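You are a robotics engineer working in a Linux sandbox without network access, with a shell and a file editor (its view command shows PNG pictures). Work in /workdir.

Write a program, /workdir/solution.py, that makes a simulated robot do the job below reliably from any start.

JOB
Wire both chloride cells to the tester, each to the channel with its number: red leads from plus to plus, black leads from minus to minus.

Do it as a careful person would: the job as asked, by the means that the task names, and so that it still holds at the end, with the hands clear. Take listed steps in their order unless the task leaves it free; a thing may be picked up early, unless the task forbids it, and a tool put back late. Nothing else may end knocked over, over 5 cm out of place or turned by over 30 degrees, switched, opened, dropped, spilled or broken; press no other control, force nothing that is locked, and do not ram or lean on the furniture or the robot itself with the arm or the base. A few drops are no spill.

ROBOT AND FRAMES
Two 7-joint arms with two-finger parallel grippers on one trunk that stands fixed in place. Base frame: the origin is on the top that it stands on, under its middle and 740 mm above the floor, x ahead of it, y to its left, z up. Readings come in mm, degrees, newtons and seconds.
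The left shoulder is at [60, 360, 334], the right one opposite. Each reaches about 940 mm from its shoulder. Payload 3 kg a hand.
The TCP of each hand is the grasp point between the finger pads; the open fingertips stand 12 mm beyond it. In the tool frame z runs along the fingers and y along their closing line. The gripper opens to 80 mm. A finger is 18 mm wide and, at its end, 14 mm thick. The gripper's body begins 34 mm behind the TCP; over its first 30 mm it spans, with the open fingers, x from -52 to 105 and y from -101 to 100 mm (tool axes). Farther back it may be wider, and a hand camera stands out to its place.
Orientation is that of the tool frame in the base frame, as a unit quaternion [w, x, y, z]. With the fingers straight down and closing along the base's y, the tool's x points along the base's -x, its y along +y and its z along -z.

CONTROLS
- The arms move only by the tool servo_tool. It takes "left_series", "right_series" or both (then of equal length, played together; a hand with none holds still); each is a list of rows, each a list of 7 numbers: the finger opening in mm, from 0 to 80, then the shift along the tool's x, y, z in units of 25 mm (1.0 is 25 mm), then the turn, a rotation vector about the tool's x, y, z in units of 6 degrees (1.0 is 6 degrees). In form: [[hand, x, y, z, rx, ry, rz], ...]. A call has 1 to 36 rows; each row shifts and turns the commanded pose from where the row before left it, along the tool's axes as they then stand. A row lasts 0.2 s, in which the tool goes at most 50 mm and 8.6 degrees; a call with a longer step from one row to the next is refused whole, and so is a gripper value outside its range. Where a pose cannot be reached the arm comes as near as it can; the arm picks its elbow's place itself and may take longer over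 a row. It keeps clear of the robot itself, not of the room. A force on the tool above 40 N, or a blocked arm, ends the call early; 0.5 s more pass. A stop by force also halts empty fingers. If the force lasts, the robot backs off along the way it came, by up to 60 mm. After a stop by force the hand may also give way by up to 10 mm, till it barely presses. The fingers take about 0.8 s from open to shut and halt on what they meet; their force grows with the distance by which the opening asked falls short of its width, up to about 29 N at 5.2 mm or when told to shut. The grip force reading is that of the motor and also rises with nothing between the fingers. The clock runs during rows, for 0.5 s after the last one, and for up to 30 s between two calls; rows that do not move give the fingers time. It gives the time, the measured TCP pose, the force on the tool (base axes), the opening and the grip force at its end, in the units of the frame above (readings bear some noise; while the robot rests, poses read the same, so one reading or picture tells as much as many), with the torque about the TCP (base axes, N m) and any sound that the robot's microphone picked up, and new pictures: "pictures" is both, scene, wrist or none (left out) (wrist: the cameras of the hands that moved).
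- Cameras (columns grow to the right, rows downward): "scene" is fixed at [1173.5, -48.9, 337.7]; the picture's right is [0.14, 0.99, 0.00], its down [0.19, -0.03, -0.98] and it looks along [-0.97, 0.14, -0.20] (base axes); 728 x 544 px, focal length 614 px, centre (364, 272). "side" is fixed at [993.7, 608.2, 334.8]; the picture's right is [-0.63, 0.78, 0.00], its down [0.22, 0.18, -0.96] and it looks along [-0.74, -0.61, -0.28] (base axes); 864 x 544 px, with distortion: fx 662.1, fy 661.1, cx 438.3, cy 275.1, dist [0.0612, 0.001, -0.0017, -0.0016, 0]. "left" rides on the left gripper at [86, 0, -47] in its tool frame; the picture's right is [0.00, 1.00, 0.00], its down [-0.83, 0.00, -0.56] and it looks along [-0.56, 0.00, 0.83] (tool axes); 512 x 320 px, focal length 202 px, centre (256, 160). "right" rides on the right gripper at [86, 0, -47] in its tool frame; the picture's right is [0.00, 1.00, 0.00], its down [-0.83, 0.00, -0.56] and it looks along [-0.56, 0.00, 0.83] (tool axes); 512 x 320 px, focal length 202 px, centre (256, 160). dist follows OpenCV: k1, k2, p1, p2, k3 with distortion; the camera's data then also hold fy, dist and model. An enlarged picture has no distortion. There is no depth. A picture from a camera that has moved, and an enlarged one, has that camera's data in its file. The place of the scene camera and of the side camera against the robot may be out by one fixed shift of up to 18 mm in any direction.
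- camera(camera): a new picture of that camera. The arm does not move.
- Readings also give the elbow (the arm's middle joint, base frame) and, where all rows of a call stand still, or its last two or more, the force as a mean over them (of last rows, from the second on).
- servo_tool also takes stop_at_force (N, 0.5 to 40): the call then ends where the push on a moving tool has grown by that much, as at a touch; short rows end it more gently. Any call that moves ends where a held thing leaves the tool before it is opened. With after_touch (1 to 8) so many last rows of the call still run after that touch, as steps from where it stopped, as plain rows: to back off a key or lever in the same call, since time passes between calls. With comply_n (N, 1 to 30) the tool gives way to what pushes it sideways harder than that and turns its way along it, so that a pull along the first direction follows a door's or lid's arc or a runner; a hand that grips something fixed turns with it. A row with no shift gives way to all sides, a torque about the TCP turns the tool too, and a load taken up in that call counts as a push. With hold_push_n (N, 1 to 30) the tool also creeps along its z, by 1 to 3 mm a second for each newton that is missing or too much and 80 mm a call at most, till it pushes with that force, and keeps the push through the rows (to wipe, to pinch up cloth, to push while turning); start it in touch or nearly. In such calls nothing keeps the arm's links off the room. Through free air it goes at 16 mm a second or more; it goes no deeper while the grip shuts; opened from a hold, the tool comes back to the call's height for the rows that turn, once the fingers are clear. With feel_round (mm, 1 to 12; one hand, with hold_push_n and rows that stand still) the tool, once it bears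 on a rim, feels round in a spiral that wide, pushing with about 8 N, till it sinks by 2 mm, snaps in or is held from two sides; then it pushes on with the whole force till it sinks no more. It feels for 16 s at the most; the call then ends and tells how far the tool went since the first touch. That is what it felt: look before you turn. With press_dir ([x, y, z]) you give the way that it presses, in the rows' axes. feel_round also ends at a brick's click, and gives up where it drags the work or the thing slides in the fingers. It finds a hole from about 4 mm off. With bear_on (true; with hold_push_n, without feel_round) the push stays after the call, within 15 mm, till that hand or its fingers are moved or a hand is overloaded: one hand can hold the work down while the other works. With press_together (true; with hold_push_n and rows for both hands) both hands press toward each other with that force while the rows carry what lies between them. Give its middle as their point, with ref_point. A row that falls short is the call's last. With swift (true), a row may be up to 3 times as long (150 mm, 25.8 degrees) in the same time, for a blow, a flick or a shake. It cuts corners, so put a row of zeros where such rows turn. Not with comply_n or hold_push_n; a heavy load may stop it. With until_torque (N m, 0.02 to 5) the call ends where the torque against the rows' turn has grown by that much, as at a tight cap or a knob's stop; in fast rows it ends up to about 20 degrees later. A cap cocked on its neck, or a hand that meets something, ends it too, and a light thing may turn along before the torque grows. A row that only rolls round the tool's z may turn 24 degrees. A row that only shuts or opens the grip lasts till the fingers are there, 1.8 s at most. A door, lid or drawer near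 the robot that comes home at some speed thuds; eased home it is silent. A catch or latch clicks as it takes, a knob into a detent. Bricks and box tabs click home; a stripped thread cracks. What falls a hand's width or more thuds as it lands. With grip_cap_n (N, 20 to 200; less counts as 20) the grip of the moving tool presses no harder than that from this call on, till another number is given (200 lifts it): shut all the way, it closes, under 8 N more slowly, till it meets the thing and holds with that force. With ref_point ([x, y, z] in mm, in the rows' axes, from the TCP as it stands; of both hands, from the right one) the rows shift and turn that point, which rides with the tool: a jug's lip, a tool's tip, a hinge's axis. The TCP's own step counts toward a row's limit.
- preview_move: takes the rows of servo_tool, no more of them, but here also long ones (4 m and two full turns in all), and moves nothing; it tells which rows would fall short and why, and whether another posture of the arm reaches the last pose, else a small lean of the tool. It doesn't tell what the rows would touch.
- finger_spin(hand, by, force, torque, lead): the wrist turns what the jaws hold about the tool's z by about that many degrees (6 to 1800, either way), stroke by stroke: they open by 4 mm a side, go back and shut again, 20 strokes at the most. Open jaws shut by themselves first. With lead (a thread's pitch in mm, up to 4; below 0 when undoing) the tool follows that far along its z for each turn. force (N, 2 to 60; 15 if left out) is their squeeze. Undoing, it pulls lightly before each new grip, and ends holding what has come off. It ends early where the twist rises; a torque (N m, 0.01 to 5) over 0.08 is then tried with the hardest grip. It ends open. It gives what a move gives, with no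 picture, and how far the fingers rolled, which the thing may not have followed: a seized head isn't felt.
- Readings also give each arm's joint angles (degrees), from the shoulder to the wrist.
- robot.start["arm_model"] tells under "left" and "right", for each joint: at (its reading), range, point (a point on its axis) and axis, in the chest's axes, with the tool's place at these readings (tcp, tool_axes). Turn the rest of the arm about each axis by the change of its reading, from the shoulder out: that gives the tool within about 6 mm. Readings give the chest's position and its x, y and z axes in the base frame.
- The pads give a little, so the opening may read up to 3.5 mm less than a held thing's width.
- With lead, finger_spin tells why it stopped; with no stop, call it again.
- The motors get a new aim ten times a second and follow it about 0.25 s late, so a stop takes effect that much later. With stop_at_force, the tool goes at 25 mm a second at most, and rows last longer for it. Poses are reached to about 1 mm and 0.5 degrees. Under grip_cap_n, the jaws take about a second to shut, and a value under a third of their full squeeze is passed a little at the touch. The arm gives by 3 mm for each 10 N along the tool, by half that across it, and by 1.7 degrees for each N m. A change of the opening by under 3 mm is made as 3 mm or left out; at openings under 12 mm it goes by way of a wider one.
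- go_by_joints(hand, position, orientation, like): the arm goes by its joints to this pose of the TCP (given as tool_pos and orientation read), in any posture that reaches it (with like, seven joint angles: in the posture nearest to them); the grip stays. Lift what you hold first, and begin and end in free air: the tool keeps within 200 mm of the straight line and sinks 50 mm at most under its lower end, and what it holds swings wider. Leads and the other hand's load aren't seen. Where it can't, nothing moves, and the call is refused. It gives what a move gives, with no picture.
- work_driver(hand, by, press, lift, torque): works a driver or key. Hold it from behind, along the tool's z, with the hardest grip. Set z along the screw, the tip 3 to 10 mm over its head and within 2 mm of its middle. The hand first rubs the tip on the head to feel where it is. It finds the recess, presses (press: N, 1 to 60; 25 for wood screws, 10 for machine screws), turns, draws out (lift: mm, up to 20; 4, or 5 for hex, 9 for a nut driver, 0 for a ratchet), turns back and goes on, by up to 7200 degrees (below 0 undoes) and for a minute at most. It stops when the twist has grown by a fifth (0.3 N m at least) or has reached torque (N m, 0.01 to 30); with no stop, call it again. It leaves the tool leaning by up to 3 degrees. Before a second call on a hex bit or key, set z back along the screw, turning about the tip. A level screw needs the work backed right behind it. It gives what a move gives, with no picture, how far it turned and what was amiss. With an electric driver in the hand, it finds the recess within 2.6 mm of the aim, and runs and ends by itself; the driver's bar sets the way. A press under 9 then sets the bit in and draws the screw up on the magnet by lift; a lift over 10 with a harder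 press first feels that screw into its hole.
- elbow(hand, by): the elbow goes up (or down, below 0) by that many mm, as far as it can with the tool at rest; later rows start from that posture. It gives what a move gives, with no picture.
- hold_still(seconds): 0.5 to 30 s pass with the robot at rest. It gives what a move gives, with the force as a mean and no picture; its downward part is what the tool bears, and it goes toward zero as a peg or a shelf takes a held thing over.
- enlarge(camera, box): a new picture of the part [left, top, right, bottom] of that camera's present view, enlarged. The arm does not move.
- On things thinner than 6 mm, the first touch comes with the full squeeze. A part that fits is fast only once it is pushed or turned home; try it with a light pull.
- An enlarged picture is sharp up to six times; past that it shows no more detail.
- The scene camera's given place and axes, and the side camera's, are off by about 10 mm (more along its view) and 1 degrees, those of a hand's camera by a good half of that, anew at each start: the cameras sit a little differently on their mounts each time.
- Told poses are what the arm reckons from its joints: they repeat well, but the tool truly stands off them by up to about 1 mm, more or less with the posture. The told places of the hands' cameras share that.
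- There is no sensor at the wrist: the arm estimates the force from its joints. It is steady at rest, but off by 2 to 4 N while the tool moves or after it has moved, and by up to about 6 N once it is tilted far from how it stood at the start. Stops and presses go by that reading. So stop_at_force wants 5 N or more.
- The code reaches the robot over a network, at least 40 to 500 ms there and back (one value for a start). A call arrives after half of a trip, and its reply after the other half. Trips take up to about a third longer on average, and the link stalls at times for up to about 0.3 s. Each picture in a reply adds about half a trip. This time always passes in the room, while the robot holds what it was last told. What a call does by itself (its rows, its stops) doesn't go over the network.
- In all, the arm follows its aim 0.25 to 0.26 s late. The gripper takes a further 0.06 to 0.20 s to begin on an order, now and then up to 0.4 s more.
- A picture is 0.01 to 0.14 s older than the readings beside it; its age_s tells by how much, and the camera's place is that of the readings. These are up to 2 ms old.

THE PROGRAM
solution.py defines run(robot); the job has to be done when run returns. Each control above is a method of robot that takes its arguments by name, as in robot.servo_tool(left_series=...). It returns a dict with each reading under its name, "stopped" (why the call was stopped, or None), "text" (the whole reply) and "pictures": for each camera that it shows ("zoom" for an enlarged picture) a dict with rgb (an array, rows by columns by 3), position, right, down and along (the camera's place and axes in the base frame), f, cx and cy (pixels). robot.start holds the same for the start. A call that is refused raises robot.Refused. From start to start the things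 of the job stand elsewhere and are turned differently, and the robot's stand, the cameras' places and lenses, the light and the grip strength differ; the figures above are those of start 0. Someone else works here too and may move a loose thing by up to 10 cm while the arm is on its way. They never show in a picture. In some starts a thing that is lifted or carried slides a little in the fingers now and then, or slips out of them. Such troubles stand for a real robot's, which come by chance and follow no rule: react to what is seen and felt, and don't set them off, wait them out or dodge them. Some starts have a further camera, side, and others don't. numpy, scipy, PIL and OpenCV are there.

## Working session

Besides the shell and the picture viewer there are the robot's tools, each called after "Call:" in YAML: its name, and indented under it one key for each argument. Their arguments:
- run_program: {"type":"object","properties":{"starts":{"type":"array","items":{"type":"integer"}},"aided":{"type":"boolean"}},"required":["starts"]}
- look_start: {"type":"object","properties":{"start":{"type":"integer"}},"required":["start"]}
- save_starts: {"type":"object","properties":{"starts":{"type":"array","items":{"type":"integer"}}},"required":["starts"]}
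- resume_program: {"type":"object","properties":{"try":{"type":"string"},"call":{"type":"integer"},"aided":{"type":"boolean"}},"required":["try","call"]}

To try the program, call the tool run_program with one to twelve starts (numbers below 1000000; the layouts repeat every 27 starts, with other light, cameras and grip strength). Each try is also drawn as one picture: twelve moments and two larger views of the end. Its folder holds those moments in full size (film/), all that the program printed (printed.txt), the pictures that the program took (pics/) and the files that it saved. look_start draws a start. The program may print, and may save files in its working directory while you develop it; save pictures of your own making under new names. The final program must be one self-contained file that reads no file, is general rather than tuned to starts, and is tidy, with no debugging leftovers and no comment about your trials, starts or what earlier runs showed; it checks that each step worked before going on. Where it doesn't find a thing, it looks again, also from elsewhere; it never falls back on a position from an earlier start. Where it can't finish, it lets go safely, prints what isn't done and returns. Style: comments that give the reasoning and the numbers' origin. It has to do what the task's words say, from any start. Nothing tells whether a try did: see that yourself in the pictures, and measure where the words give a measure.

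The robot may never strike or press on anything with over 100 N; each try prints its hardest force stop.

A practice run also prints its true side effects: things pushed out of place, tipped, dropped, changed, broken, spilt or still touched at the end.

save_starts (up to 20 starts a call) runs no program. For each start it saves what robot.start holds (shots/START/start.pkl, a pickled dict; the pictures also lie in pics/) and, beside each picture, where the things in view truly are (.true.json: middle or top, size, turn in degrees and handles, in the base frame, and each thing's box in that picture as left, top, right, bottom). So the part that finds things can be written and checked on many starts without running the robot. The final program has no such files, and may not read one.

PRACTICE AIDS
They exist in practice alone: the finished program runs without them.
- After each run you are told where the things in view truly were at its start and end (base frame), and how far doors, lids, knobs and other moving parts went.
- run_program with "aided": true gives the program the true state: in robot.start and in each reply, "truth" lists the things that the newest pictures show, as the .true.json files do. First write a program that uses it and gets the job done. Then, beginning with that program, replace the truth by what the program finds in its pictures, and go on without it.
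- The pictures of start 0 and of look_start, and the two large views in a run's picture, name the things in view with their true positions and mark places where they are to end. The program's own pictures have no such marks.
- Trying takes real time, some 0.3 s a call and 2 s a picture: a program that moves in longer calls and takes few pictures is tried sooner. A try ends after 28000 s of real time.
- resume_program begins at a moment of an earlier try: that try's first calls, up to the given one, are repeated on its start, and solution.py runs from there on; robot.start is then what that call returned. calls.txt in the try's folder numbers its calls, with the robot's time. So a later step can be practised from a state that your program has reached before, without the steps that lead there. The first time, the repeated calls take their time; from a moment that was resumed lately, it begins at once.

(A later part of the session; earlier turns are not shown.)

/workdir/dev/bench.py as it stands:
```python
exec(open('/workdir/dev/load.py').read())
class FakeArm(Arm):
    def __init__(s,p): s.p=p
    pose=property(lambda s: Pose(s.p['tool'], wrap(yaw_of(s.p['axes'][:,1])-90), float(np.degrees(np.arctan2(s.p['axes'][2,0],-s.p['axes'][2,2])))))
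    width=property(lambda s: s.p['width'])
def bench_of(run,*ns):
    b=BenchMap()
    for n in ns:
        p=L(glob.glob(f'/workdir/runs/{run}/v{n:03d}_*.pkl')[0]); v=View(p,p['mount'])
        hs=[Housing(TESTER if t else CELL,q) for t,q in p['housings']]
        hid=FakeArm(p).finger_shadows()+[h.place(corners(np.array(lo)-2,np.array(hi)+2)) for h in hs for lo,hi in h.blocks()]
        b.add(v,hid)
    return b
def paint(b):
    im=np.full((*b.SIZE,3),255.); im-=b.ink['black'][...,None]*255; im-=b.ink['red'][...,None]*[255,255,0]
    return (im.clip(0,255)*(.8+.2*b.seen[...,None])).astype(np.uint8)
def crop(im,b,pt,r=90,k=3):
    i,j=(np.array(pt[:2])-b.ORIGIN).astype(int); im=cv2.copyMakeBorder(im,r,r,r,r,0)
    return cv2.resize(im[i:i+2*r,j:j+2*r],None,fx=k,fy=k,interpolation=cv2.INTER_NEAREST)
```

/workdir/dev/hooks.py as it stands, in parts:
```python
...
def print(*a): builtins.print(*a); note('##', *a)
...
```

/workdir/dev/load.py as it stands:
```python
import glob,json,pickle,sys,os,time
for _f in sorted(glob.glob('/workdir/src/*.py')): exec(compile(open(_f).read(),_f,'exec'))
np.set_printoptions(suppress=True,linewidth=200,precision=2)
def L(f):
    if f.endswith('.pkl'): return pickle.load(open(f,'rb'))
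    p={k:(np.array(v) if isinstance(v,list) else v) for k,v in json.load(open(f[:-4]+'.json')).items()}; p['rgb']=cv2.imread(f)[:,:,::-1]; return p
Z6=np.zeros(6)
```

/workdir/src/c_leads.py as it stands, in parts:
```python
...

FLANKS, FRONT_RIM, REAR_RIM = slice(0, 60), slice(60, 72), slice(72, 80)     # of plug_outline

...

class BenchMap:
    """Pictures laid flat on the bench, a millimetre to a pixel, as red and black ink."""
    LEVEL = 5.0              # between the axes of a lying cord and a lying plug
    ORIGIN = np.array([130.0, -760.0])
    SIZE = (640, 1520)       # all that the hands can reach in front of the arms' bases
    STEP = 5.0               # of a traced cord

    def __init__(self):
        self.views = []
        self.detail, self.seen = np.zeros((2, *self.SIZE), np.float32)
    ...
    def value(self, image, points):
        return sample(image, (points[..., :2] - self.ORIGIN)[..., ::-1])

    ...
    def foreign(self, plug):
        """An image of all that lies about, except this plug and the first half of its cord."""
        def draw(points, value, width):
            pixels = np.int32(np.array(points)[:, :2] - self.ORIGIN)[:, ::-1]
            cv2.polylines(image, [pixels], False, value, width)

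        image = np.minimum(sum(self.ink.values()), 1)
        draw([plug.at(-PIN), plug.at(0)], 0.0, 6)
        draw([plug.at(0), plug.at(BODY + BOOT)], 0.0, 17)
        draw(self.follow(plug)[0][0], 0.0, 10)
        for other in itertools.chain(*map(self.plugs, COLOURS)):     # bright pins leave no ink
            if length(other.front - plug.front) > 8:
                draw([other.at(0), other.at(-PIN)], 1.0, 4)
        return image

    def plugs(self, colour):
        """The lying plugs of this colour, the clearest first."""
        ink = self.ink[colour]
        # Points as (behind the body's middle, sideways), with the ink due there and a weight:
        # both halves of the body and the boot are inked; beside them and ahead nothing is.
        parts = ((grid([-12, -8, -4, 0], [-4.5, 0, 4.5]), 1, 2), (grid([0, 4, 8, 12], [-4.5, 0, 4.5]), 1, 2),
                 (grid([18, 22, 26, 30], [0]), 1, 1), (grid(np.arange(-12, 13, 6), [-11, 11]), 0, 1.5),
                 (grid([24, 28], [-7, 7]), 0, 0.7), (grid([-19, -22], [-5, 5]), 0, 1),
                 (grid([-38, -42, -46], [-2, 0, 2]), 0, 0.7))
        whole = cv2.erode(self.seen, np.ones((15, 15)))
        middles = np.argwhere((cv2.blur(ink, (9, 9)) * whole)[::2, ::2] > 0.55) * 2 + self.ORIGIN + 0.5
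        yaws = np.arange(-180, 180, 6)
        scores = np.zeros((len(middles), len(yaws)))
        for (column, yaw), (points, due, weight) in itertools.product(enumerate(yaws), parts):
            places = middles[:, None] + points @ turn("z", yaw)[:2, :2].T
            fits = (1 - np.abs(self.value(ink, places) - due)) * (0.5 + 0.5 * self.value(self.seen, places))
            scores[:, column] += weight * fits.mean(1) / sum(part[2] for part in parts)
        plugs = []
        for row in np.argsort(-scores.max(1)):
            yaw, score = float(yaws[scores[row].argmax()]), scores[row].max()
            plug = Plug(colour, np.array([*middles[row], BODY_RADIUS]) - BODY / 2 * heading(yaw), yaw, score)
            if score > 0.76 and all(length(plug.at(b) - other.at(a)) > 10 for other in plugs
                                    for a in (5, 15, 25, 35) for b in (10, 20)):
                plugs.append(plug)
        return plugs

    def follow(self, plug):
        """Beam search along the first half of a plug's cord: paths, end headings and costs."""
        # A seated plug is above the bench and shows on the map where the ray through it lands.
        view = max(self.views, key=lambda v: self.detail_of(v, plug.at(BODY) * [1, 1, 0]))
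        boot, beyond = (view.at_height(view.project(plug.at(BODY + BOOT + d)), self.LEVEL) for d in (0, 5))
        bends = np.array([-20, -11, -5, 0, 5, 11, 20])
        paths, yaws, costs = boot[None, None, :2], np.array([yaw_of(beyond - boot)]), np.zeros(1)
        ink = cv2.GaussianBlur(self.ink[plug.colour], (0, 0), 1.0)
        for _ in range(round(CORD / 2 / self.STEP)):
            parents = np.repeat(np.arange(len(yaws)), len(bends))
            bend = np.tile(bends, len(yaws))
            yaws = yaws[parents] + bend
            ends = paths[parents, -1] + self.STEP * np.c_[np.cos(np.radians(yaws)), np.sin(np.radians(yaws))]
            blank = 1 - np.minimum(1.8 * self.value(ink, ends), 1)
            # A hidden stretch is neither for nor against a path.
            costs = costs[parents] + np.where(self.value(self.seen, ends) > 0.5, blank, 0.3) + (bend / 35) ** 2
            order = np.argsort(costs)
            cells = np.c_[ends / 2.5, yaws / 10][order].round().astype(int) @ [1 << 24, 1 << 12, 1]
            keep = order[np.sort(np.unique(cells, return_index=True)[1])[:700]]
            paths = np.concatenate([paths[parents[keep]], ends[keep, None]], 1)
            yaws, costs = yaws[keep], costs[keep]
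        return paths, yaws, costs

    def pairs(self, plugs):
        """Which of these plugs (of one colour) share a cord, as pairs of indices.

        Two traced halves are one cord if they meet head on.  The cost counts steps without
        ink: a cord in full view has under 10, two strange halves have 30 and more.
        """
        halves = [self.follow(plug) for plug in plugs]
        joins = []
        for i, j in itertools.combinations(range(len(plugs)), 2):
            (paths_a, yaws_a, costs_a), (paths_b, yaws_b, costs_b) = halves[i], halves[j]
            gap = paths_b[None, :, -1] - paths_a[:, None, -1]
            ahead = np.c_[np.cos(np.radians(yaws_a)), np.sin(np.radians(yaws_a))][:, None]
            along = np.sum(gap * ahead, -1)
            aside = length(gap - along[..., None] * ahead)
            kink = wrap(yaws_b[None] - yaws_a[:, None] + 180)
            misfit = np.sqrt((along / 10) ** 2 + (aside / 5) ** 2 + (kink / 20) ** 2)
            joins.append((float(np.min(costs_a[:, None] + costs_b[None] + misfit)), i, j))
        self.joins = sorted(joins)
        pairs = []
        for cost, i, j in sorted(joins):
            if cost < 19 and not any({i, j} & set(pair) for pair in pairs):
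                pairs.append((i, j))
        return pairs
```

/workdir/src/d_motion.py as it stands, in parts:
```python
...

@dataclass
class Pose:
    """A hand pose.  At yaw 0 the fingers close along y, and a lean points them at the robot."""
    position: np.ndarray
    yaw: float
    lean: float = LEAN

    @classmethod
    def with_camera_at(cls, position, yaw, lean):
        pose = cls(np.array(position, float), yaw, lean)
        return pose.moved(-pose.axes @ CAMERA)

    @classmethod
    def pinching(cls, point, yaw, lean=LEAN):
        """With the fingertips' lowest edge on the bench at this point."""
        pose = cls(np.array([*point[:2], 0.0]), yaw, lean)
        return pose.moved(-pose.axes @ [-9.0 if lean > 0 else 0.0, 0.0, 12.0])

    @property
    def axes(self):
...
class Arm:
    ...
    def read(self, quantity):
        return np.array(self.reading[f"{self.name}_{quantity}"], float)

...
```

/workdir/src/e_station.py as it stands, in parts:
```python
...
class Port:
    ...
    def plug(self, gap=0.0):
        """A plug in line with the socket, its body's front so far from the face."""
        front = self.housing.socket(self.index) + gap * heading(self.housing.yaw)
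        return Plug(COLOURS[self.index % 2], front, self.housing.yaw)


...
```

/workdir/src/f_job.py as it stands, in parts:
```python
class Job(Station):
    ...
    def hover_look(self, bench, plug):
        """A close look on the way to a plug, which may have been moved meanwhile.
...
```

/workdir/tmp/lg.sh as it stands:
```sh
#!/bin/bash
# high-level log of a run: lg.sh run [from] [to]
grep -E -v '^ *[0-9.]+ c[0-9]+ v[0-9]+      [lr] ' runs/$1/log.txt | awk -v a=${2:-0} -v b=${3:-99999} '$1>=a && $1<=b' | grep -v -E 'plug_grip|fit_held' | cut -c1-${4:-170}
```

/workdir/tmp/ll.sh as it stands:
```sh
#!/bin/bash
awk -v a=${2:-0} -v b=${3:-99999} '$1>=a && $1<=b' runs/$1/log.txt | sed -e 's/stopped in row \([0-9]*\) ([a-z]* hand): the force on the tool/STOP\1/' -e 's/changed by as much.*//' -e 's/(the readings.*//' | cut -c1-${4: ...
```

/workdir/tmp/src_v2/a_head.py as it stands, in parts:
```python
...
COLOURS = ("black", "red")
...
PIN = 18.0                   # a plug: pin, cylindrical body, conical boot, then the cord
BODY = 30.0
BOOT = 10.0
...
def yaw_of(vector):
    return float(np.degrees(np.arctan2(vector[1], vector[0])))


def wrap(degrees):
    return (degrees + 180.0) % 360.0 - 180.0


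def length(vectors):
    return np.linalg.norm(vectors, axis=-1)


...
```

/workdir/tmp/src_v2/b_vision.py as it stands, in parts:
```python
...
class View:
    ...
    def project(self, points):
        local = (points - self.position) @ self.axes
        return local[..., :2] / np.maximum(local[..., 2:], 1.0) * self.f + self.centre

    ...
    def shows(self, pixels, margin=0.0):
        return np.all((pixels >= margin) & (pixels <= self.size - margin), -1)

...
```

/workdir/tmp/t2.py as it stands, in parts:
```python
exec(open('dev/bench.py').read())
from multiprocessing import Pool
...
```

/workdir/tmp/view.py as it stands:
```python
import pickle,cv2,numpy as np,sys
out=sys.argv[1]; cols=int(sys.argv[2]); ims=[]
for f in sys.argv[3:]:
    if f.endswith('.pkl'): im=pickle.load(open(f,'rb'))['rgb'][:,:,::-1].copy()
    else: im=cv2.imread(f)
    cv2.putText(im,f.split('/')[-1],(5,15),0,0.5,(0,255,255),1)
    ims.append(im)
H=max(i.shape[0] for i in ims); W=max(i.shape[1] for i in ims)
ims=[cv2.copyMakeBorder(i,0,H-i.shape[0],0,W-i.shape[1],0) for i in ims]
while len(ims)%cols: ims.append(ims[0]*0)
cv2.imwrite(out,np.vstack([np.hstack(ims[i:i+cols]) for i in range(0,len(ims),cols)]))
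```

View /workdir/tmp/o.png

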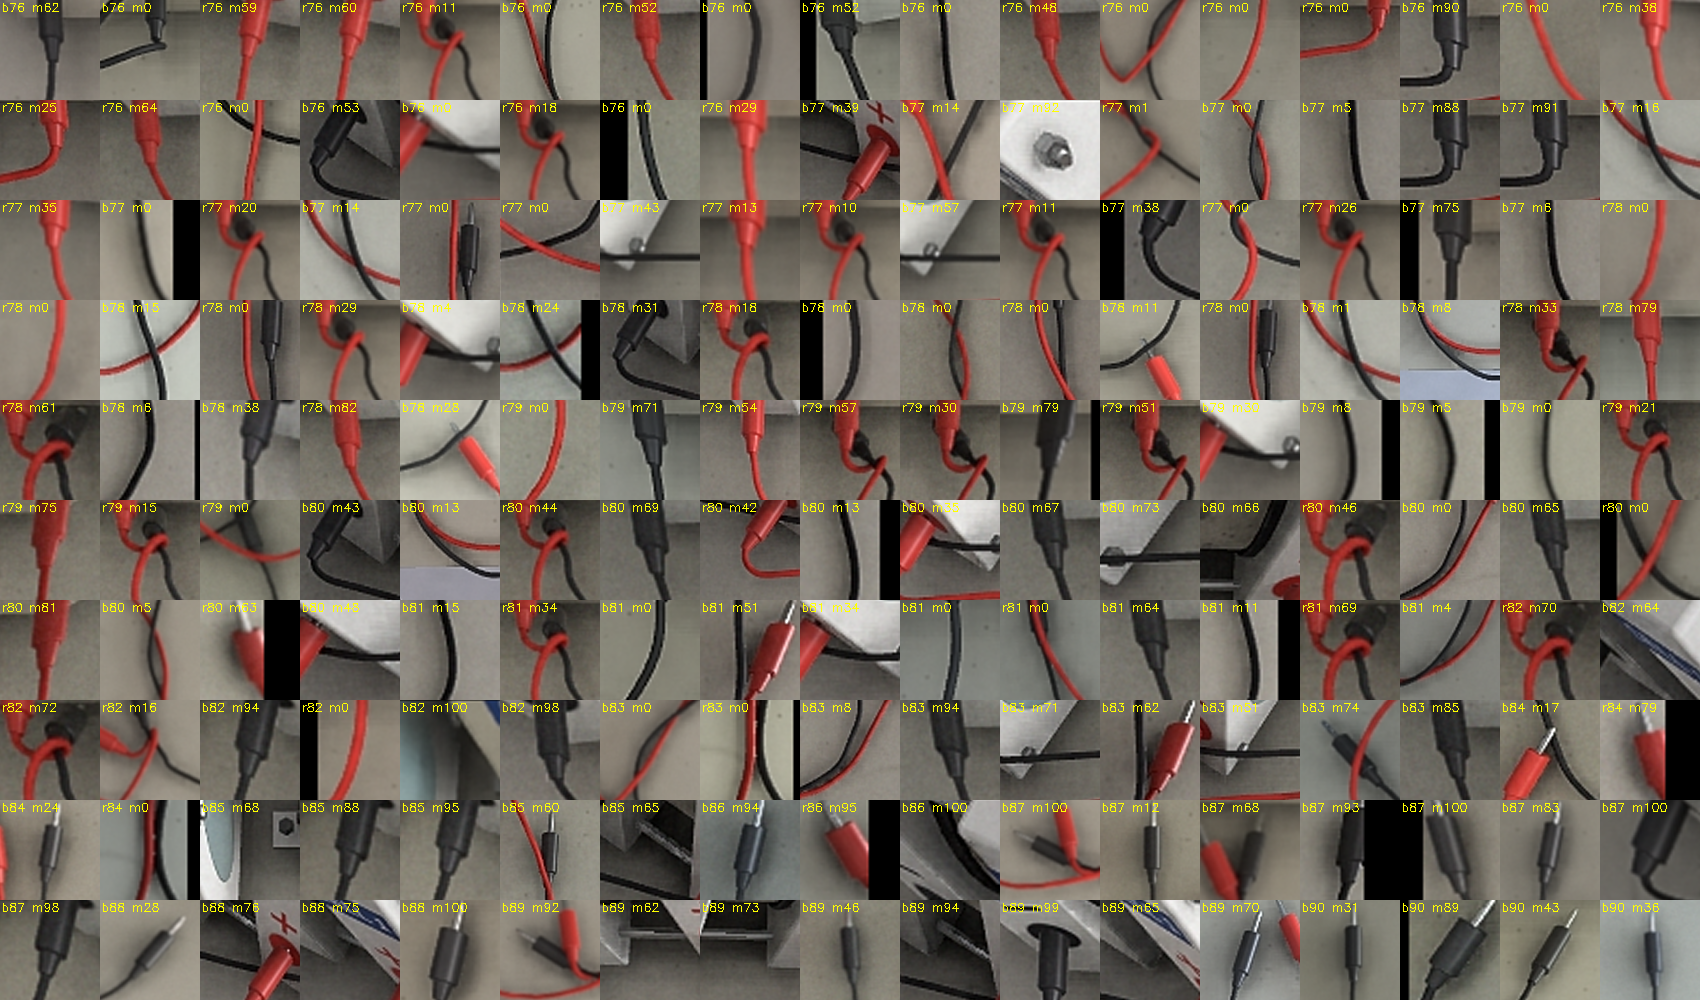

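```bash
cd /workdir && tmp/lg.sh 020_start6 150 400 165 | grep -v -E 'loose_ends|follow_housing|in_the_way.*None|relocate|free_place|pinch' | head -44;  tmp/lg.sh 020_start34 185 200 165 | grep -E 'in_the|hover'; R=runs/020_start6; python tmp/view.py tmp/o.png 3 $R/v036* $R/v037* $R/v049* $R/v056* $R/v057* $R/v059* $R/v060* $R/v061* $R/v063*
```

```text
 150.3 c87 v31 line_up [cell 1 plus, [13.5 -0.4 23.4]] -> [13.7  1.  23.6]
 154.0 c89 v31 find_hole [cell 1 plus, [13.7  1.  23.6]] -> None
 167.8 c95 v31 push_home [cell 1 plus, [13.7  1.  23.6]] -> True
 172.5 c100 v33 inspect [cell 1 plus] -> -1.0
 172.5 c100 v33 confirm [cell 1 plus] -> None
 187.8 c110 v35 drag [H[ 302.7 -220.4    3.6], H[ 302.8 -223.8    0.6]] -> None
 190.2 c112 v36 find_lead [Wire(cell 1 minus)] -> [map[16, 20, 26, 28], [Plug(b [ 363.6 -169.9] -6 s0.97)]]
 190.2 c112 v36 in_the_way [map[16, 20, 26, 28], Wire(cell 1 minus)] -> [Plug(r [ 365.5 -185.5] 0 s0.77), Wire(cell 1 plus)]
 190.2 c112 v36 in_the_way [map[16, 20, 26, 28], Wire(cell 1 plus)] -> [Plug(b [ 363.6 -169.9] -6 s0.97), Wire(cell 1 minus)]
 194.1 c114 v37 hover_look [map[16, 20, 26, 28], Plug(r [ 365.5 -185.5] 0 s0.77)] !! the plug is not where it was seen
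 194.1 c114 v37 ## connect: the plug is not where it was seen
 198.8 c118 v39 find_lead [Wire(cell 1 minus)] -> [map[13, 14, 16, 20], [Plug(b [ 365.5 -173.5] 0 s0.97)]]
 198.8 c118 v39 in_the_way [map[13, 14, 16, 20], Wire(cell 1 minus)] -> [Plug(r [ 407.5 -185.5] -180 s0.78), Wire(cell 1 plus)]
 198.8 c118 v39 in_the_way [map[13, 14, 16, 20], Wire(cell 1 plus)] -> [Plug(b [ 365.5 -173.5] 0 s0.97), Wire(cell 1 minus)]
 203.2 c120 v40 hover_look [map[13, 14, 16, 20], Plug(r [ 407.5 -185.5] -180 s0.78)] !! the plug is not where it was seen
 203.2 c120 v40 ## connect: the plug is not where it was seen
 208.6 c124 v42 find_lead [Wire(cell 1 minus)] -> [map[13, 14, 17, 20], [Plug(b [ 361.6 -169.9] -6 s0.96)]]
 213.3 c126 v43 hover_look [map[13, 14, 17, 20], Plug(b [ 361.6 -169.9] -6 s0.96)] !! the plug is not where it was seen
 213.3 c126 v43 ## connect: the plug is not where it was seen
 235.8 c139 v49 find_lead [Wire(cell 1 minus)] -> [map[2, 28, 28, 29], [Plug(b [463.4 -37.5] -42 s0.84)]]
 235.8 c139 v49 in_the_way [map[2, 28, 28, 29], Wire(cell 1 minus)] -> [Plug(r [ 466.4 -166.3] 36 s0.80), Wire(cell 1 plus)]
 235.8 c139 v49 in_the_way [map[2, 28, 28, 29], Wire(cell 1 plus)] -> [Plug(b [463.4 -37.5] -42 s0.84), Wire(cell 1 minus)]
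 241.4 c141 v50 hover_look [map[2, 28, 28, 29], Plug(r [ 466.4 -166.3] 36 s0.80)] !! the plug is not where it was seen
 241.4 c141 v50 ## connect: the plug is not where it was seen
 269.1 c155 v56 find_lead [Wire(cell 1 minus)] -> [map[2, 28, 28, 28], [Plug(b [461.4 -35.5] -42 s0.83)]]
 278.0 c158 v57 hover_look [map[2, 28, 28, 28], Plug(b [461.4 -35.5] -42 s0.83)] -> [Plug(b [454.4 -34.7] -36 s0.88), False]
 278.0 c158 v57 tug_grip [map[2, 28, 28, 28], Plug(b [454.4 -34.7] -36 s0.88)] -> [Pose([504.7 -89.1  14.4] y-80 l20), 80.0, 0, [ 16.2 -96.7   0. ]]
 307.0 c166 v57 tug [map[2, 28, 28, 28], Wire(cell 1 minus), Plug(b [454.4 -34.7] -36 s0.88)] !! the right hand was stopped: stopped in row 7 (right hand): the force
 307.0 c166 v57 ## connect: the right hand was stopped: stopped in row 7 (right hand): the force on the tool changed by as much as was asked; the commanded pose now 
 312.8 c170 v59 find_lead [Wire(cell 1 minus)] -> [map[7, 19, 32, 36], [Plug(b [ 356.2 -216.1] 18 s0.93)]]
 312.8 c170 v59 in_the_way [map[7, 19, 32, 36], Wire(cell 1 minus)] -> [Plug(r [402.5 -32.4] -48 s0.89), Wire(cell 1 plus)]
 312.8 c170 v59 in_the_way [map[7, 19, 32, 36], Wire(cell 1 plus)] -> [Plug(b [ 356.2 -216.1] 18 s0.93), Wire(cell 1 minus)]
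 316.9 c172 v60 hover_look [map[7, 19, 32, 36], Plug(r [402.5 -32.4] -48 s0.89)] -> [Plug(r [400.5 -35.1] -43 s1.00), True]
 316.9 c172 v60 tug_grip [map[7, 19, 32, 36], Plug(r [400.5 -35.1] -43 s1.00)] -> [Pose([ 471.4 -100.9   14.4] y-3 l20), 100.0, 0, [ 73.4 -48.5   0. ]]
 346.5 c180 v60 tug [map[7, 19, 32, 36], Wire(cell 1 plus), Plug(r [400.5 -35.1] -43 s1.00)] -> None
 348.8 c182 v61 find_lead [Wire(cell 1 minus)] -> [map[2, 19, 21], [Plug(b [515.4 -70.2] 78 s0.99)]]
 352.7 c184 v62 hover_look [map[2, 19, 21], Plug(b [515.4 -70.2] 78 s0.99)] -> [Plug(b [513.4 -74.2] 78 s0.93), True]
 352.7 c184 v62 tug_grip [map[2, 19, 21], Plug(b [513.4 -74.2] 78 s0.93)] -> [Pose([527.4  -9.7  14.4] y81 l20), 70.0, 0, [14.5 86.8  0. ]]
 386.8 c192 v62 tug [map[2, 19, 21], Wire(cell 1 minus), Plug(b [513.4 -74.2] 78 s0.93)] -> None
 388.9 c194 v63 find_lead [Wire(cell 1 minus)] -> [map[3, 19, 30, 33], [Plug(b [ 471.7 -279.6] 54 s0.99)]]
 392.9 c196 v64 hover_look [map[3, 19, 30, 33], Plug(b [ 471.7 -279.6] 54 s0.99)] -> [Plug(b [ 473.4 -276.9] 54 s1.00), True]
 192.5 c114 v38 in_the_way [map[2, 11, 12, 49], Wire(cell 1 minus)] -> [Plug(r [ 426.8 -215.6] 24 s0.79), Wire(cell 1 plus)]
 192.5 c114 v38 in_the_way [map[2, 11, 12, 49], Wire(cell 1 plus)] -> [Plug(b [ 435.4 -215.9] -174 s0.92), Wire(cell 1 minus)]
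 198.0 c116 v39 hover_look [map[2, 11, 12, 49], Plug(r [ 426.8 -215.6] 24 s0.79)] !! the plug is not where it was seen
```

View /workdir/tmp/o.png

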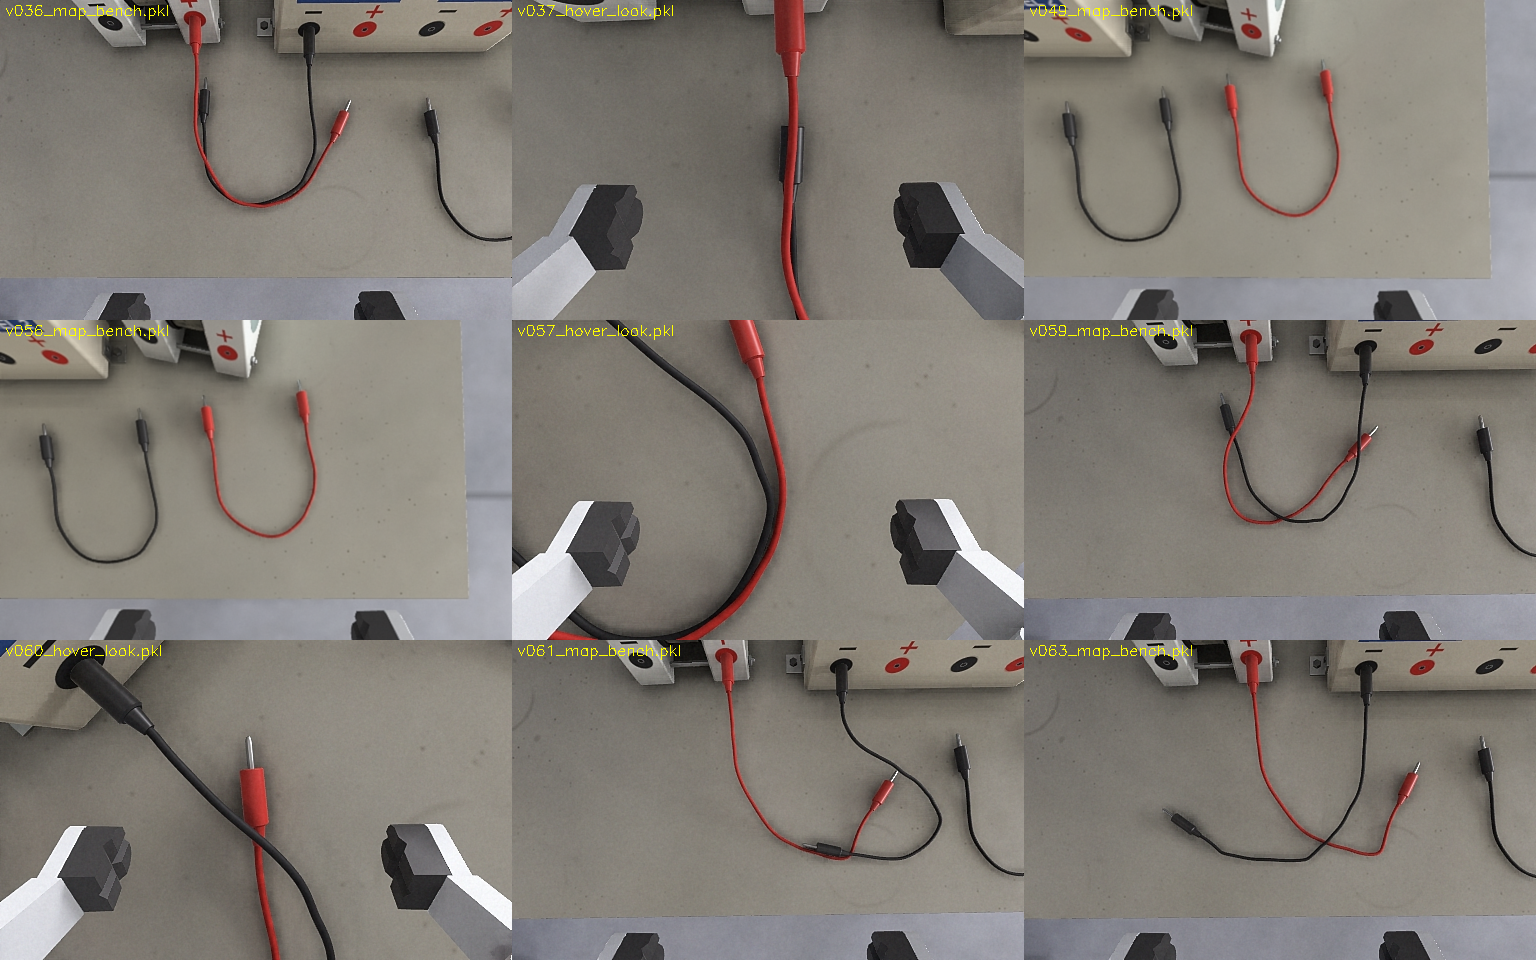

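```bash
cd /workdir && cat tmp/moved.py | head -30; for s in 19 31 32; do tmp/ll.sh 020_start$s 0 9999 200 | grep -B3 'left the tool' | head -4; done; tmp/ll.sh 020_start15 196 232 170 | grep -v '^.*settle' | head -30
```

```text
exec(open('dev/load.py').read())
import re
def V(f):
    d=L(f); return View(d,d['mount']),d
for run in sys.argv[1:]:
    s=int(run.split('start')[1]); 
    T={}
    for f in glob.glob(f'shots/{s%27}/pics/*.true.json'):
        for t in json.load(open(f))['things']: T[(t['name'],tuple(t['centre']))]=t
    fs=sorted(glob.glob(run+'/v*map_bench.pkl'))[:4]
    b=BenchMap()
    for f in fs:
        v,d=V(f)
        hid=[Housing(TESTER if t else CELL,p).place(corners(np.array(lo)-2,np.array(hi)+2)) for t,p in d['housings'] for lo,hi in Housing(TESTER if t else CELL,p).blocks()]
        b.add(v,hid)
    out=[]
    for c in COLOURS:
        P=b.plugs(c)
        for (n,ce),t in T.items():
            if n==c+' plug': out.append(min(length(p.at(11)[:2]-ce[:2]) for p in P))
    cells=[min(length(Housing(CELL,p).middle[:2]-ce[:2]) for t,p in d['housings'] if not t) for (n,ce) in T if 'cell' in n]
    print(run,np.round(out),np.round(cells))
 159.5 c101 v33      r nudge<pinch 7 [ 448.  -186.3   15.2] y-23.1 l40.1 w24.1 F [ 1.2 -1.   1.2] STOP6 
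 160.9 c102 v33      r grip<pinch 3 [ 448.  -186.3   15.2] y-23.1 l40.1 w11.8 F [ 1.  -1.2  0.7]  
 160.9 c102 v33 pinch [Pose([ 448.5 -186.6   15. ] y-23 l40), [10.4, 13.6]] -> None
 163.3 c103 v33      r move<travel<line_up 13 [ 448.4 -187.1   66.3] y-23.1 l40.0 w0.0 F [1.6 0.  1.6] stopped in row 3 (right hand): the held thing left the tool; the commanded pose is now the measur
 366.3 c189 v54      r nudge<pinch 7 [ 415.9 -151.4   15.4] y-47.8 l40.3 w23.8 F [1.2 1.2 1.2] STOP6 
 368.0 c190 v54      r grip<pinch 3 [ 416.  -151.4   15.7] y-47.8 l40.3 w11.2 F [0.9 1.1 1.3]  
 368.0 c190 v54 pinch [Pose([ 416. -152.   15.] y-48 l40), [10.4, 13.6]] -> None
 370.4 c191 v54      r move<travel<line_up 11 [ 415.  -151.6   56.9] y-48.3 l40.1 w0.0 F [-0.2  1.   0.6] stopped in row 3 (right hand): the held thing left the tool; the commanded pose is now the mea
 263.5 c154 v44      r nudge<pinch 7 [439.1   8.5  14.5] y-46.1 l40.0 w24.5 F [ 1.5  1.5 -1.3] STOP7 
 265.2 c155 v44      r grip<pinch 3 [439.2   8.5  14.6] y-46.1 l40.0 w11.3 F [ 2.   1.5 -1.2]  
 265.2 c155 v44 pinch [Pose([439.4   8.9  15. ] y-46 l40), [10.4, 13.6]] -> None
 268.4 c156 v44      r move<travel<line_up 11 [432.4   9.2  73.4] y-38.1 l39.8 w0.0 F [ 3.4  1.2 -2.8] stopped in row 5 (right hand): the held thing left the tool; the commanded pose is now the measur
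 196.7 c103 v31      r move<find_hole 1 [307.9 -93.8  52.6] y0.6 l40.2 w11.8 F [ 0.9 -1.1  0.5]  
 199.9 c105 v31      r nudge<find_hole 8 [303.2 -98.   55.2] y0.5 l39.7 w11.8 F [ 2.8 -0.5  0.8] STOP6 
 200.8 c106 v31      r move<find_hole 1 [307.1 -97.3  53.7] y0.7 l40.2 w11.8 F [-0.2 -1.5  0.2]  
 205.3 c109 v31      r nudge<find_hole 8 [302.7 -95.7  51.6] y0.3 l39.5 w11.8 F [ 1.8 -1.5 -0.4] STOP6 
 206.5 c110 v31      r move<find_hole 2 [307.6 -96.3  52.3] y0.4 l40.1 w11.8 F [ 0.5 -0.1 -1.3]  
 210.8 c113 v31      r nudge<find_hole 8 [303.1 -96.5  56.8] y0.4 l39.9 w11.8 F [ 2.9 -1.7  0.7] STOP6 
 211.8 c114 v31      r move<find_hole 1 [307.5 -96.   55.6] y0.5 l40.4 w11.8 F [-1.7 -0.8 -0.3]  
 211.8 c114 v31 find_hole [cell 1 plus, [14.1  0.2 23.4]] !! the pin does not find the hole
 214.1 c115 v31      r nudge<lay_back 7 [332.4 -95.8  55.3] y0.5 l40.4 w11.8 F [-0.3 -1.3  0.8]  
 214.1 c115 v31 free_place [map[2, 39, 40], Wire(cell 1 plus), [369.9 -95.2  45. ], 24.0, 0.0, 40.0] -> Pose([532.8 -53.2  15. ] y0 l40)
 225.1 c116 v31      r move<travel<set_down 14 [518.  -52.9  32.9] y-0.1 l39.9 w11.8 F [-0.8 -0.7  1.6]  
 227.4 c117 v31      r nudge<set_down<lay_back 8 [533.4 -53.5  17.2] y-0.0 l40.0 w11.1 F [ 1.6 -1.2  0.1]  
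 229.1 c118 v31      r grip<let_go<set_down 3 [533.4 -53.2  17.6] y-0.1 l39.8 w24.1 F [ 1.3 -1.4 -0.3]  
 230.7 c119 v31      r move<let_go<set_down 4 [558.9 -53.5  48.7] y-0.0 l39.8 w24.1 F [ 0.4 -1.5 -0.5]  
 230.7 c119 v31 lay_back [map[2, 39, 40], Wire(cell 1 plus), cell 1 plus] -> None
 230.7 c119 v31 ## connect: the pin does not find the hole
```

```bash
cd /workdir && tmp/ll.sh 020_start15 160 197 170 | grep -v '^.*settle' | cut -c1-140 | tail -24; R=runs/020_start15; python tmp/view.py tmp/o.png 3 $R/v029* $R/v030* $R/v031* $R/v033* $R/v034* $R/v039*
```

```text
 162.2 c82 v29      r move<travel<pinch 4 [386.8  -5.3  25.1] y0.1 l40.4 w24.1 F [ 1.4 -2.1  0.8]  
 164.4 c83 v29      r nudge<pinch 7 [386.3  -5.3  15.2] y0.2 l40.3 w24.2 F [ 1.4 -1.9 -0.3] STOP7 
 166.0 c84 v29      r grip<pinch 3 [386.3  -5.3  15.2] y0.2 l40.3 w11.8 F [ 1.1 -2.3 -1.1]  
 166.0 c84 v29 pinch [Pose([386.3  -5.5  15. ] y0 l40), [10.4, 13.6]] -> None
 173.3 c85 v29      r move<travel<line_up 9 [343.4 -94.4  73. ] y0.0 l39.8 w11.8 F [ 1.5 -0.6  0.5]  
 173.3 c86 v30 follow_housing [H[ 259.9 -143.4    0.4]] -> None
 176.0 c87 v30      r move<line_up 4 [310.7 -96.3  54.3] y0.4 l39.9 w11.8 F [-0.1  0.8  1.1]  
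 176.0 c88 v31 fit_held [view, Plug(r [286.  -96.6] 0 s1.00)] -> [284.9 -96.3  45.4]
 176.0 c88 v31 line_up [cell 1 plus, [13.3 -0.2 22.7]] -> [14.1  0.2 23.4]
 182.2 c92 v31      r nudge<find_hole 9 [303.4 -95.4  54.2] y0.4 l39.5 w11.8 F [ 2.6 -0.4  0.2] STOP6 
 183.2 c93 v31      r move<find_hole 1 [307.6 -95.7  53. ] y0.4 l40.4 w11.8 F [ 0.5 -0.1  1.7]  
 186.3 c95 v31      r nudge<find_hole 9 [303.2 -97.3  53.5] y0.2 l39.6 w11.8 F [ 1.2 -1.  -0.2] STOP6 
 187.3 c96 v31      r move<find_hole 1 [307.8 -98.   52.9] y0.7 l40.2 w11.8 F [ 0.6 -1.1 -0.3]  
 190.4 c98 v31      r nudge<find_hole 8 [303.2 -94.2  55.1] y0.8 l40.2 w11.8 F [ 1.1 -1.2  0.5] STOP5 
 191.4 c99 v31      r move<find_hole 1 [307.7 -93.5  53.7] y0.3 l40.2 w11.8 F [-0.2  0.5  0.4]  
 195.7 c102 v31      r nudge<find_hole 8 [303.1 -94.2  52.8] y0.2 l39.7 w11.8 F [1.2 0.1 0.2] STOP5 
 196.7 c103 v31      r move<find_hole 1 [307.9 -93.8  52.6] y0.6 l40.2 w11.8 F [ 0.9 -1.1  0.5]  
```

View /workdir/tmp/o.png

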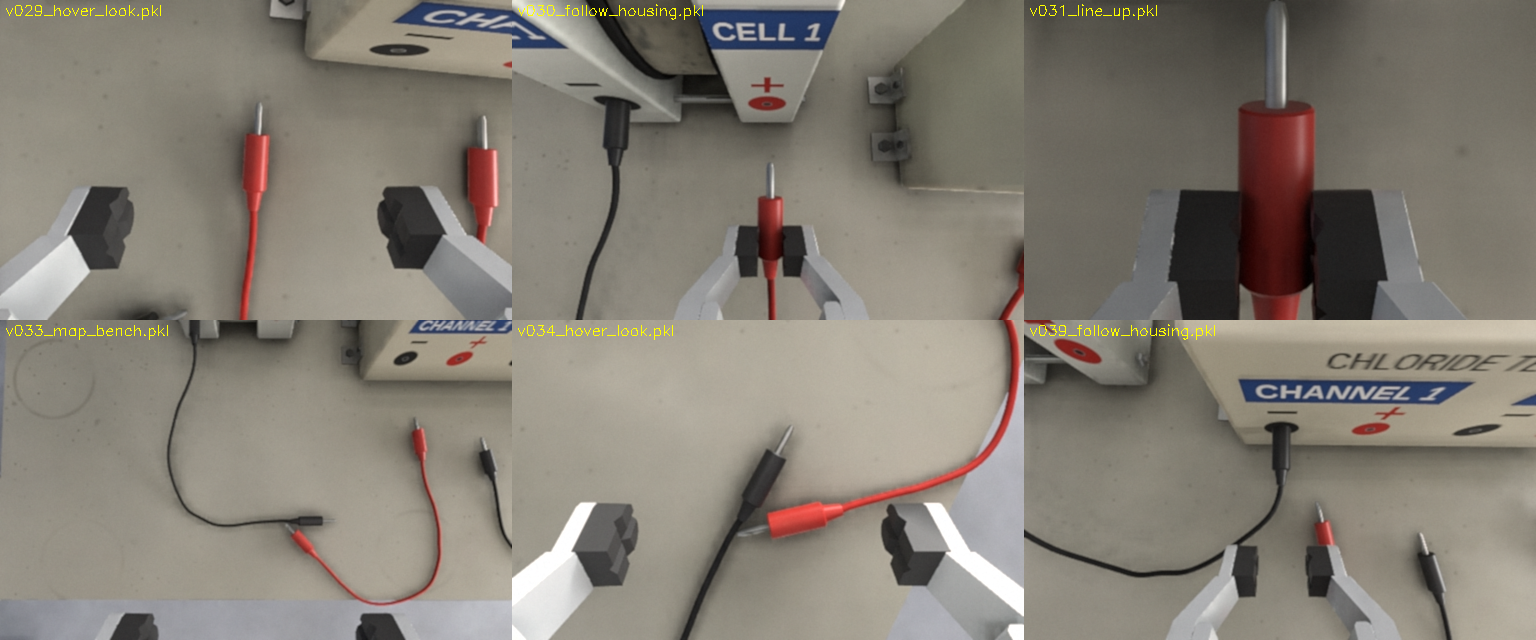

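```bash
cd /workdir && mkdir -p tmp/src_v3 && cp src/*.py tmp/src_v3/ && python - <<'E'
import re
p='src/c_leads.py'; s=open(p).read()
s=s.replace('''class BenchMap:
    """Pictures laid''','''@dataclass
class Crossing:
    """Where the cords of two lying plugs cross, before either meets any other."""
    upper: Plug
    lower: Plug
    place: np.ndarray

    def bearing(self, point):
        """Degrees from the lower plug as seen from the crossing, counted toward the upper plug."""
        lower, upper, point = (yaw_of(p[:2] - self.place) for p in (self.lower.at(-PIN), self.upper.at(-PIN), point))
        return wrap(point - lower) * np.sign(wrap(upper - lower))

    def hooks(self, plug, aim):
        """Whether carrying a plug to this aim would wind its cord round the other."""
        return plug is self.lower and self.bearing(aim) > self.bearing(self.upper.at(-PIN))


class BenchMap:
    """Pictures laid''')
s=s.replace('''        def draw(points, value, width):
            pixels = np.int32(np.array(points)[:, :2] - self.ORIGIN)[:, ::-1]
            cv2.polylines(image, [pixels], False, value, width)

        image = np.minimum(sum(self.ink.values()), 1)
        draw([plug.at(-PIN), plug.at(0)], 0.0, 6)
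        draw([plug.at(0), plug.at(BODY + BOOT)], 0.0, 17)
        draw(self.follow(plug)[0][0], 0.0, 10)
        for other in itertools.chain(*map(self.plugs, COLOURS)):     # bright pins leave no ink
            if length(other.front - plug.front) > 8:
                draw([other.at(0), other.at(-PIN)], 1.0, 4)
        return image
''','''        def draw(canvas, points, value, width):
            pixels = np.int32(np.array(points)[:, :2] - self.ORIGIN)[:, ::-1]
            return cv2.polylines(canvas, [pixels], False, value, width)

        image, body = np.minimum(sum(self.ink.values()), 1), [plug.at(0), plug.at(BODY + BOOT)]
        draw(image, [plug.at(-PIN), plug.at(0)], 0.0, 6)
        draw(image, body, 0.0, 17)
        draw(image, self.follow(plug)[0][0], 0.0, 10)
        # What reaches no further than 14 mm from the plug's axis is its own shadow.
        blots = cv2.connectedComponents(np.uint8(image > 0.1))[1]
        image *= np.isin(blots, blots[draw(np.ones(self.SIZE, np.uint8), body, 0, 28) > 0])
        for other in self.others(plug):      # bright pins leave no ink
            draw(image, [other.at(0), other.at(-PIN)], 1.0, 4)
        return image

    def others(self, plug):
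        return [other for colour in COLOURS for other in self.plugs(colour)
                if other.score > CLEAR and (colour != plug.colour or length(other.at(15) - plug.at(15)) > 8)]
''')
s=s.replace("if score > 0.76 and all(","if score > LIKELY and all(")
s=s.replace('''FLANKS, FRONT_RIM''','''# Scores of a plug on the map: a free one has 0.9 to 1, one half covered 0.83, and a cord that
# hangs in the air, and so looks thick, up to 0.84.
LIKELY, CLEAR = 0.8, 0.85
FLANKS, FRONT_RIM''',1)
s=s.replace('''        paths, yaws, costs = boot[None, None, :2], np.array([yaw_of(beyond - boot)]), np.zeros(1)
''','''        paths, costs = boot[None, None, :2], np.zeros(1)
        yaws = np.array([plug.yaw + wrap(yaw_of(beyond - boot) - plug.yaw)])
''')
s=s.replace('''    def pairs(self, plugs):''','''    def course(self, plug):
        """A lying plug and the first half of its cord, as points a millimetre apart."""
        points = np.vstack([plug.front[:2], self.follow(plug)[0][0]])
        along = np.r_[0, np.cumsum(length(np.diff(points, axis=0)))]
        return np.c_[tuple(np.interp(np.arange(along[-1]), along, values) for values in points.T)]

    def crossing(self, plug):
        """The first crossing of a plug's cord with that of a plug of the other colour, or None."""
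        own, found = self.course(plug), []
        for other in self.others(plug):
            gaps = length(own[:, None] - self.course(other))
            mine, theirs = (np.flatnonzero(gaps.min(axis) < 2.0) for axis in (1, 0))
            if other.colour != plug.colour and len(mine):
                mine = mine[:np.argmax(np.diff(mine, append=np.inf) > 3) + 1]        # the first stretch
                if gaps[mine, theirs[0]].min() < 2.0:
                    found.append((mine[0], other, own[mine]))
        if not found:
            return None
        _, other, stretch = min(found, key=lambda crossing: crossing[0])
        # The upper cord's colour runs through.
        lead = np.mean(self.value(self.ink[plug.colour], stretch) - self.value(self.ink[other.colour], stretch))
        self.lead = lead
        return Crossing(*(plug, other)[::int(np.sign(lead))], stretch.mean(0)) if abs(lead) > 0.4 else None

    def pairs(self, plugs):''')
open(p,'w').write(s)
E
cat > tmp/t4.py <<'E'
exec(open('dev/bench.py').read())
from multiprocessing import Pool
cv2.setNumThreads(1)
def one(f):
    run=f.split('/')[1]; n=int(f.split('/v')[1][:3])
    ns=(n,)
    if 'hover' in f:
        prev=sorted(g for g in glob.glob(f'runs/{run}/v*_map_bench.pkl') if g<f)[-1]; ns=(int(prev.split('/v')[1][:3]),n)
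    b=bench_of(run,*ns); out=[]
    cache={c:b.plugs(c) for c in COLOURS}; b.plugs=lambda c: cache[c]
    for pl in [p for c in COLOURS for p in cache[c] if p.score>CLEAR]:
        if 'hover' in f and length(pl.at(15)-L(f)['at'])>20: continue
        b.lead=None; c=b.crossing(pl)
        if b.lead is None: continue
        v=b.views[-1]
        at=c.place if c else pl.at(60)[:2]
        px=v.project(np.array([*at,4.])); s=v.f/length(np.array([*at,4.])-v.position)*.9
        if not v.shows(px,5): v=b.views[0]; px=v.project(np.array([*at,4.])); s=v.f/length(np.array([*at,4.])-v.position)*.9
        M=np.array([[s,0,px[0]-70*s],[0,s,px[1]-70*s]])
        im=cv2.warpAffine(v.rgb.astype(np.uint8),M,(140,140),flags=cv2.WARP_INVERSE_MAP|cv2.INTER_CUBIC)[:,:,::-1].copy()
        cv2.putText(im,f"{c.upper.colour[0] if c else '?'} {abs(b.lead):.2f} {run[1:3]}_{run[9:]} v{n}",(1,11),0,.38,(0,255,255),1)
        if c: cv2.circle(im,(70,70),14,(0,255,0),1)
        out.append(dict(run=run,n=n,lead=b.lead,im=im,ok=c is not None,at=at,dist=length(at-pl.front[:2])))
    return out
fs=sorted(f for f in glob.glob('runs/02[02]*/v*_map_bench.pkl')+glob.glob('runs/02[02]*/v*hover_look.pkl'))
with Pool(2) as P: R=sum(P.map(one,fs,8),[])
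pickle.dump(R,open('tmp/cross.pkl','wb'))
print(len(fs),len(R),np.histogram([abs(r['lead']) for r in R],np.arange(0,1.05,.1))[0])
U=[]
for r in R:
    if not any(u['run']==r['run'] and length(u['at']-r['at'])<8 and (u['n']==r['n'] or np.sign(u['lead'])*0==0 and abs(abs(u['lead'])-abs(r['lead']))<.25) for u in U): U.append(r)
U.sort(key=lambda r:abs(r['lead'])); print(len(U))
ims=[r['im'] for r in U][:96]
while len(ims)%12: ims.append(ims[0]*0)
cv2.imwrite('tmp/o.png',np.vstack([np.hstack(ims[i:i+12]) for i in range(0,len(ims),12)]))
E
time python tmp/t4.py
```

```text
533 199 [ 8 16  8 11 10 16 18 12 14 86]
70
real	2m20.228s
user	4m18.860s
sys	0m17.338s
```

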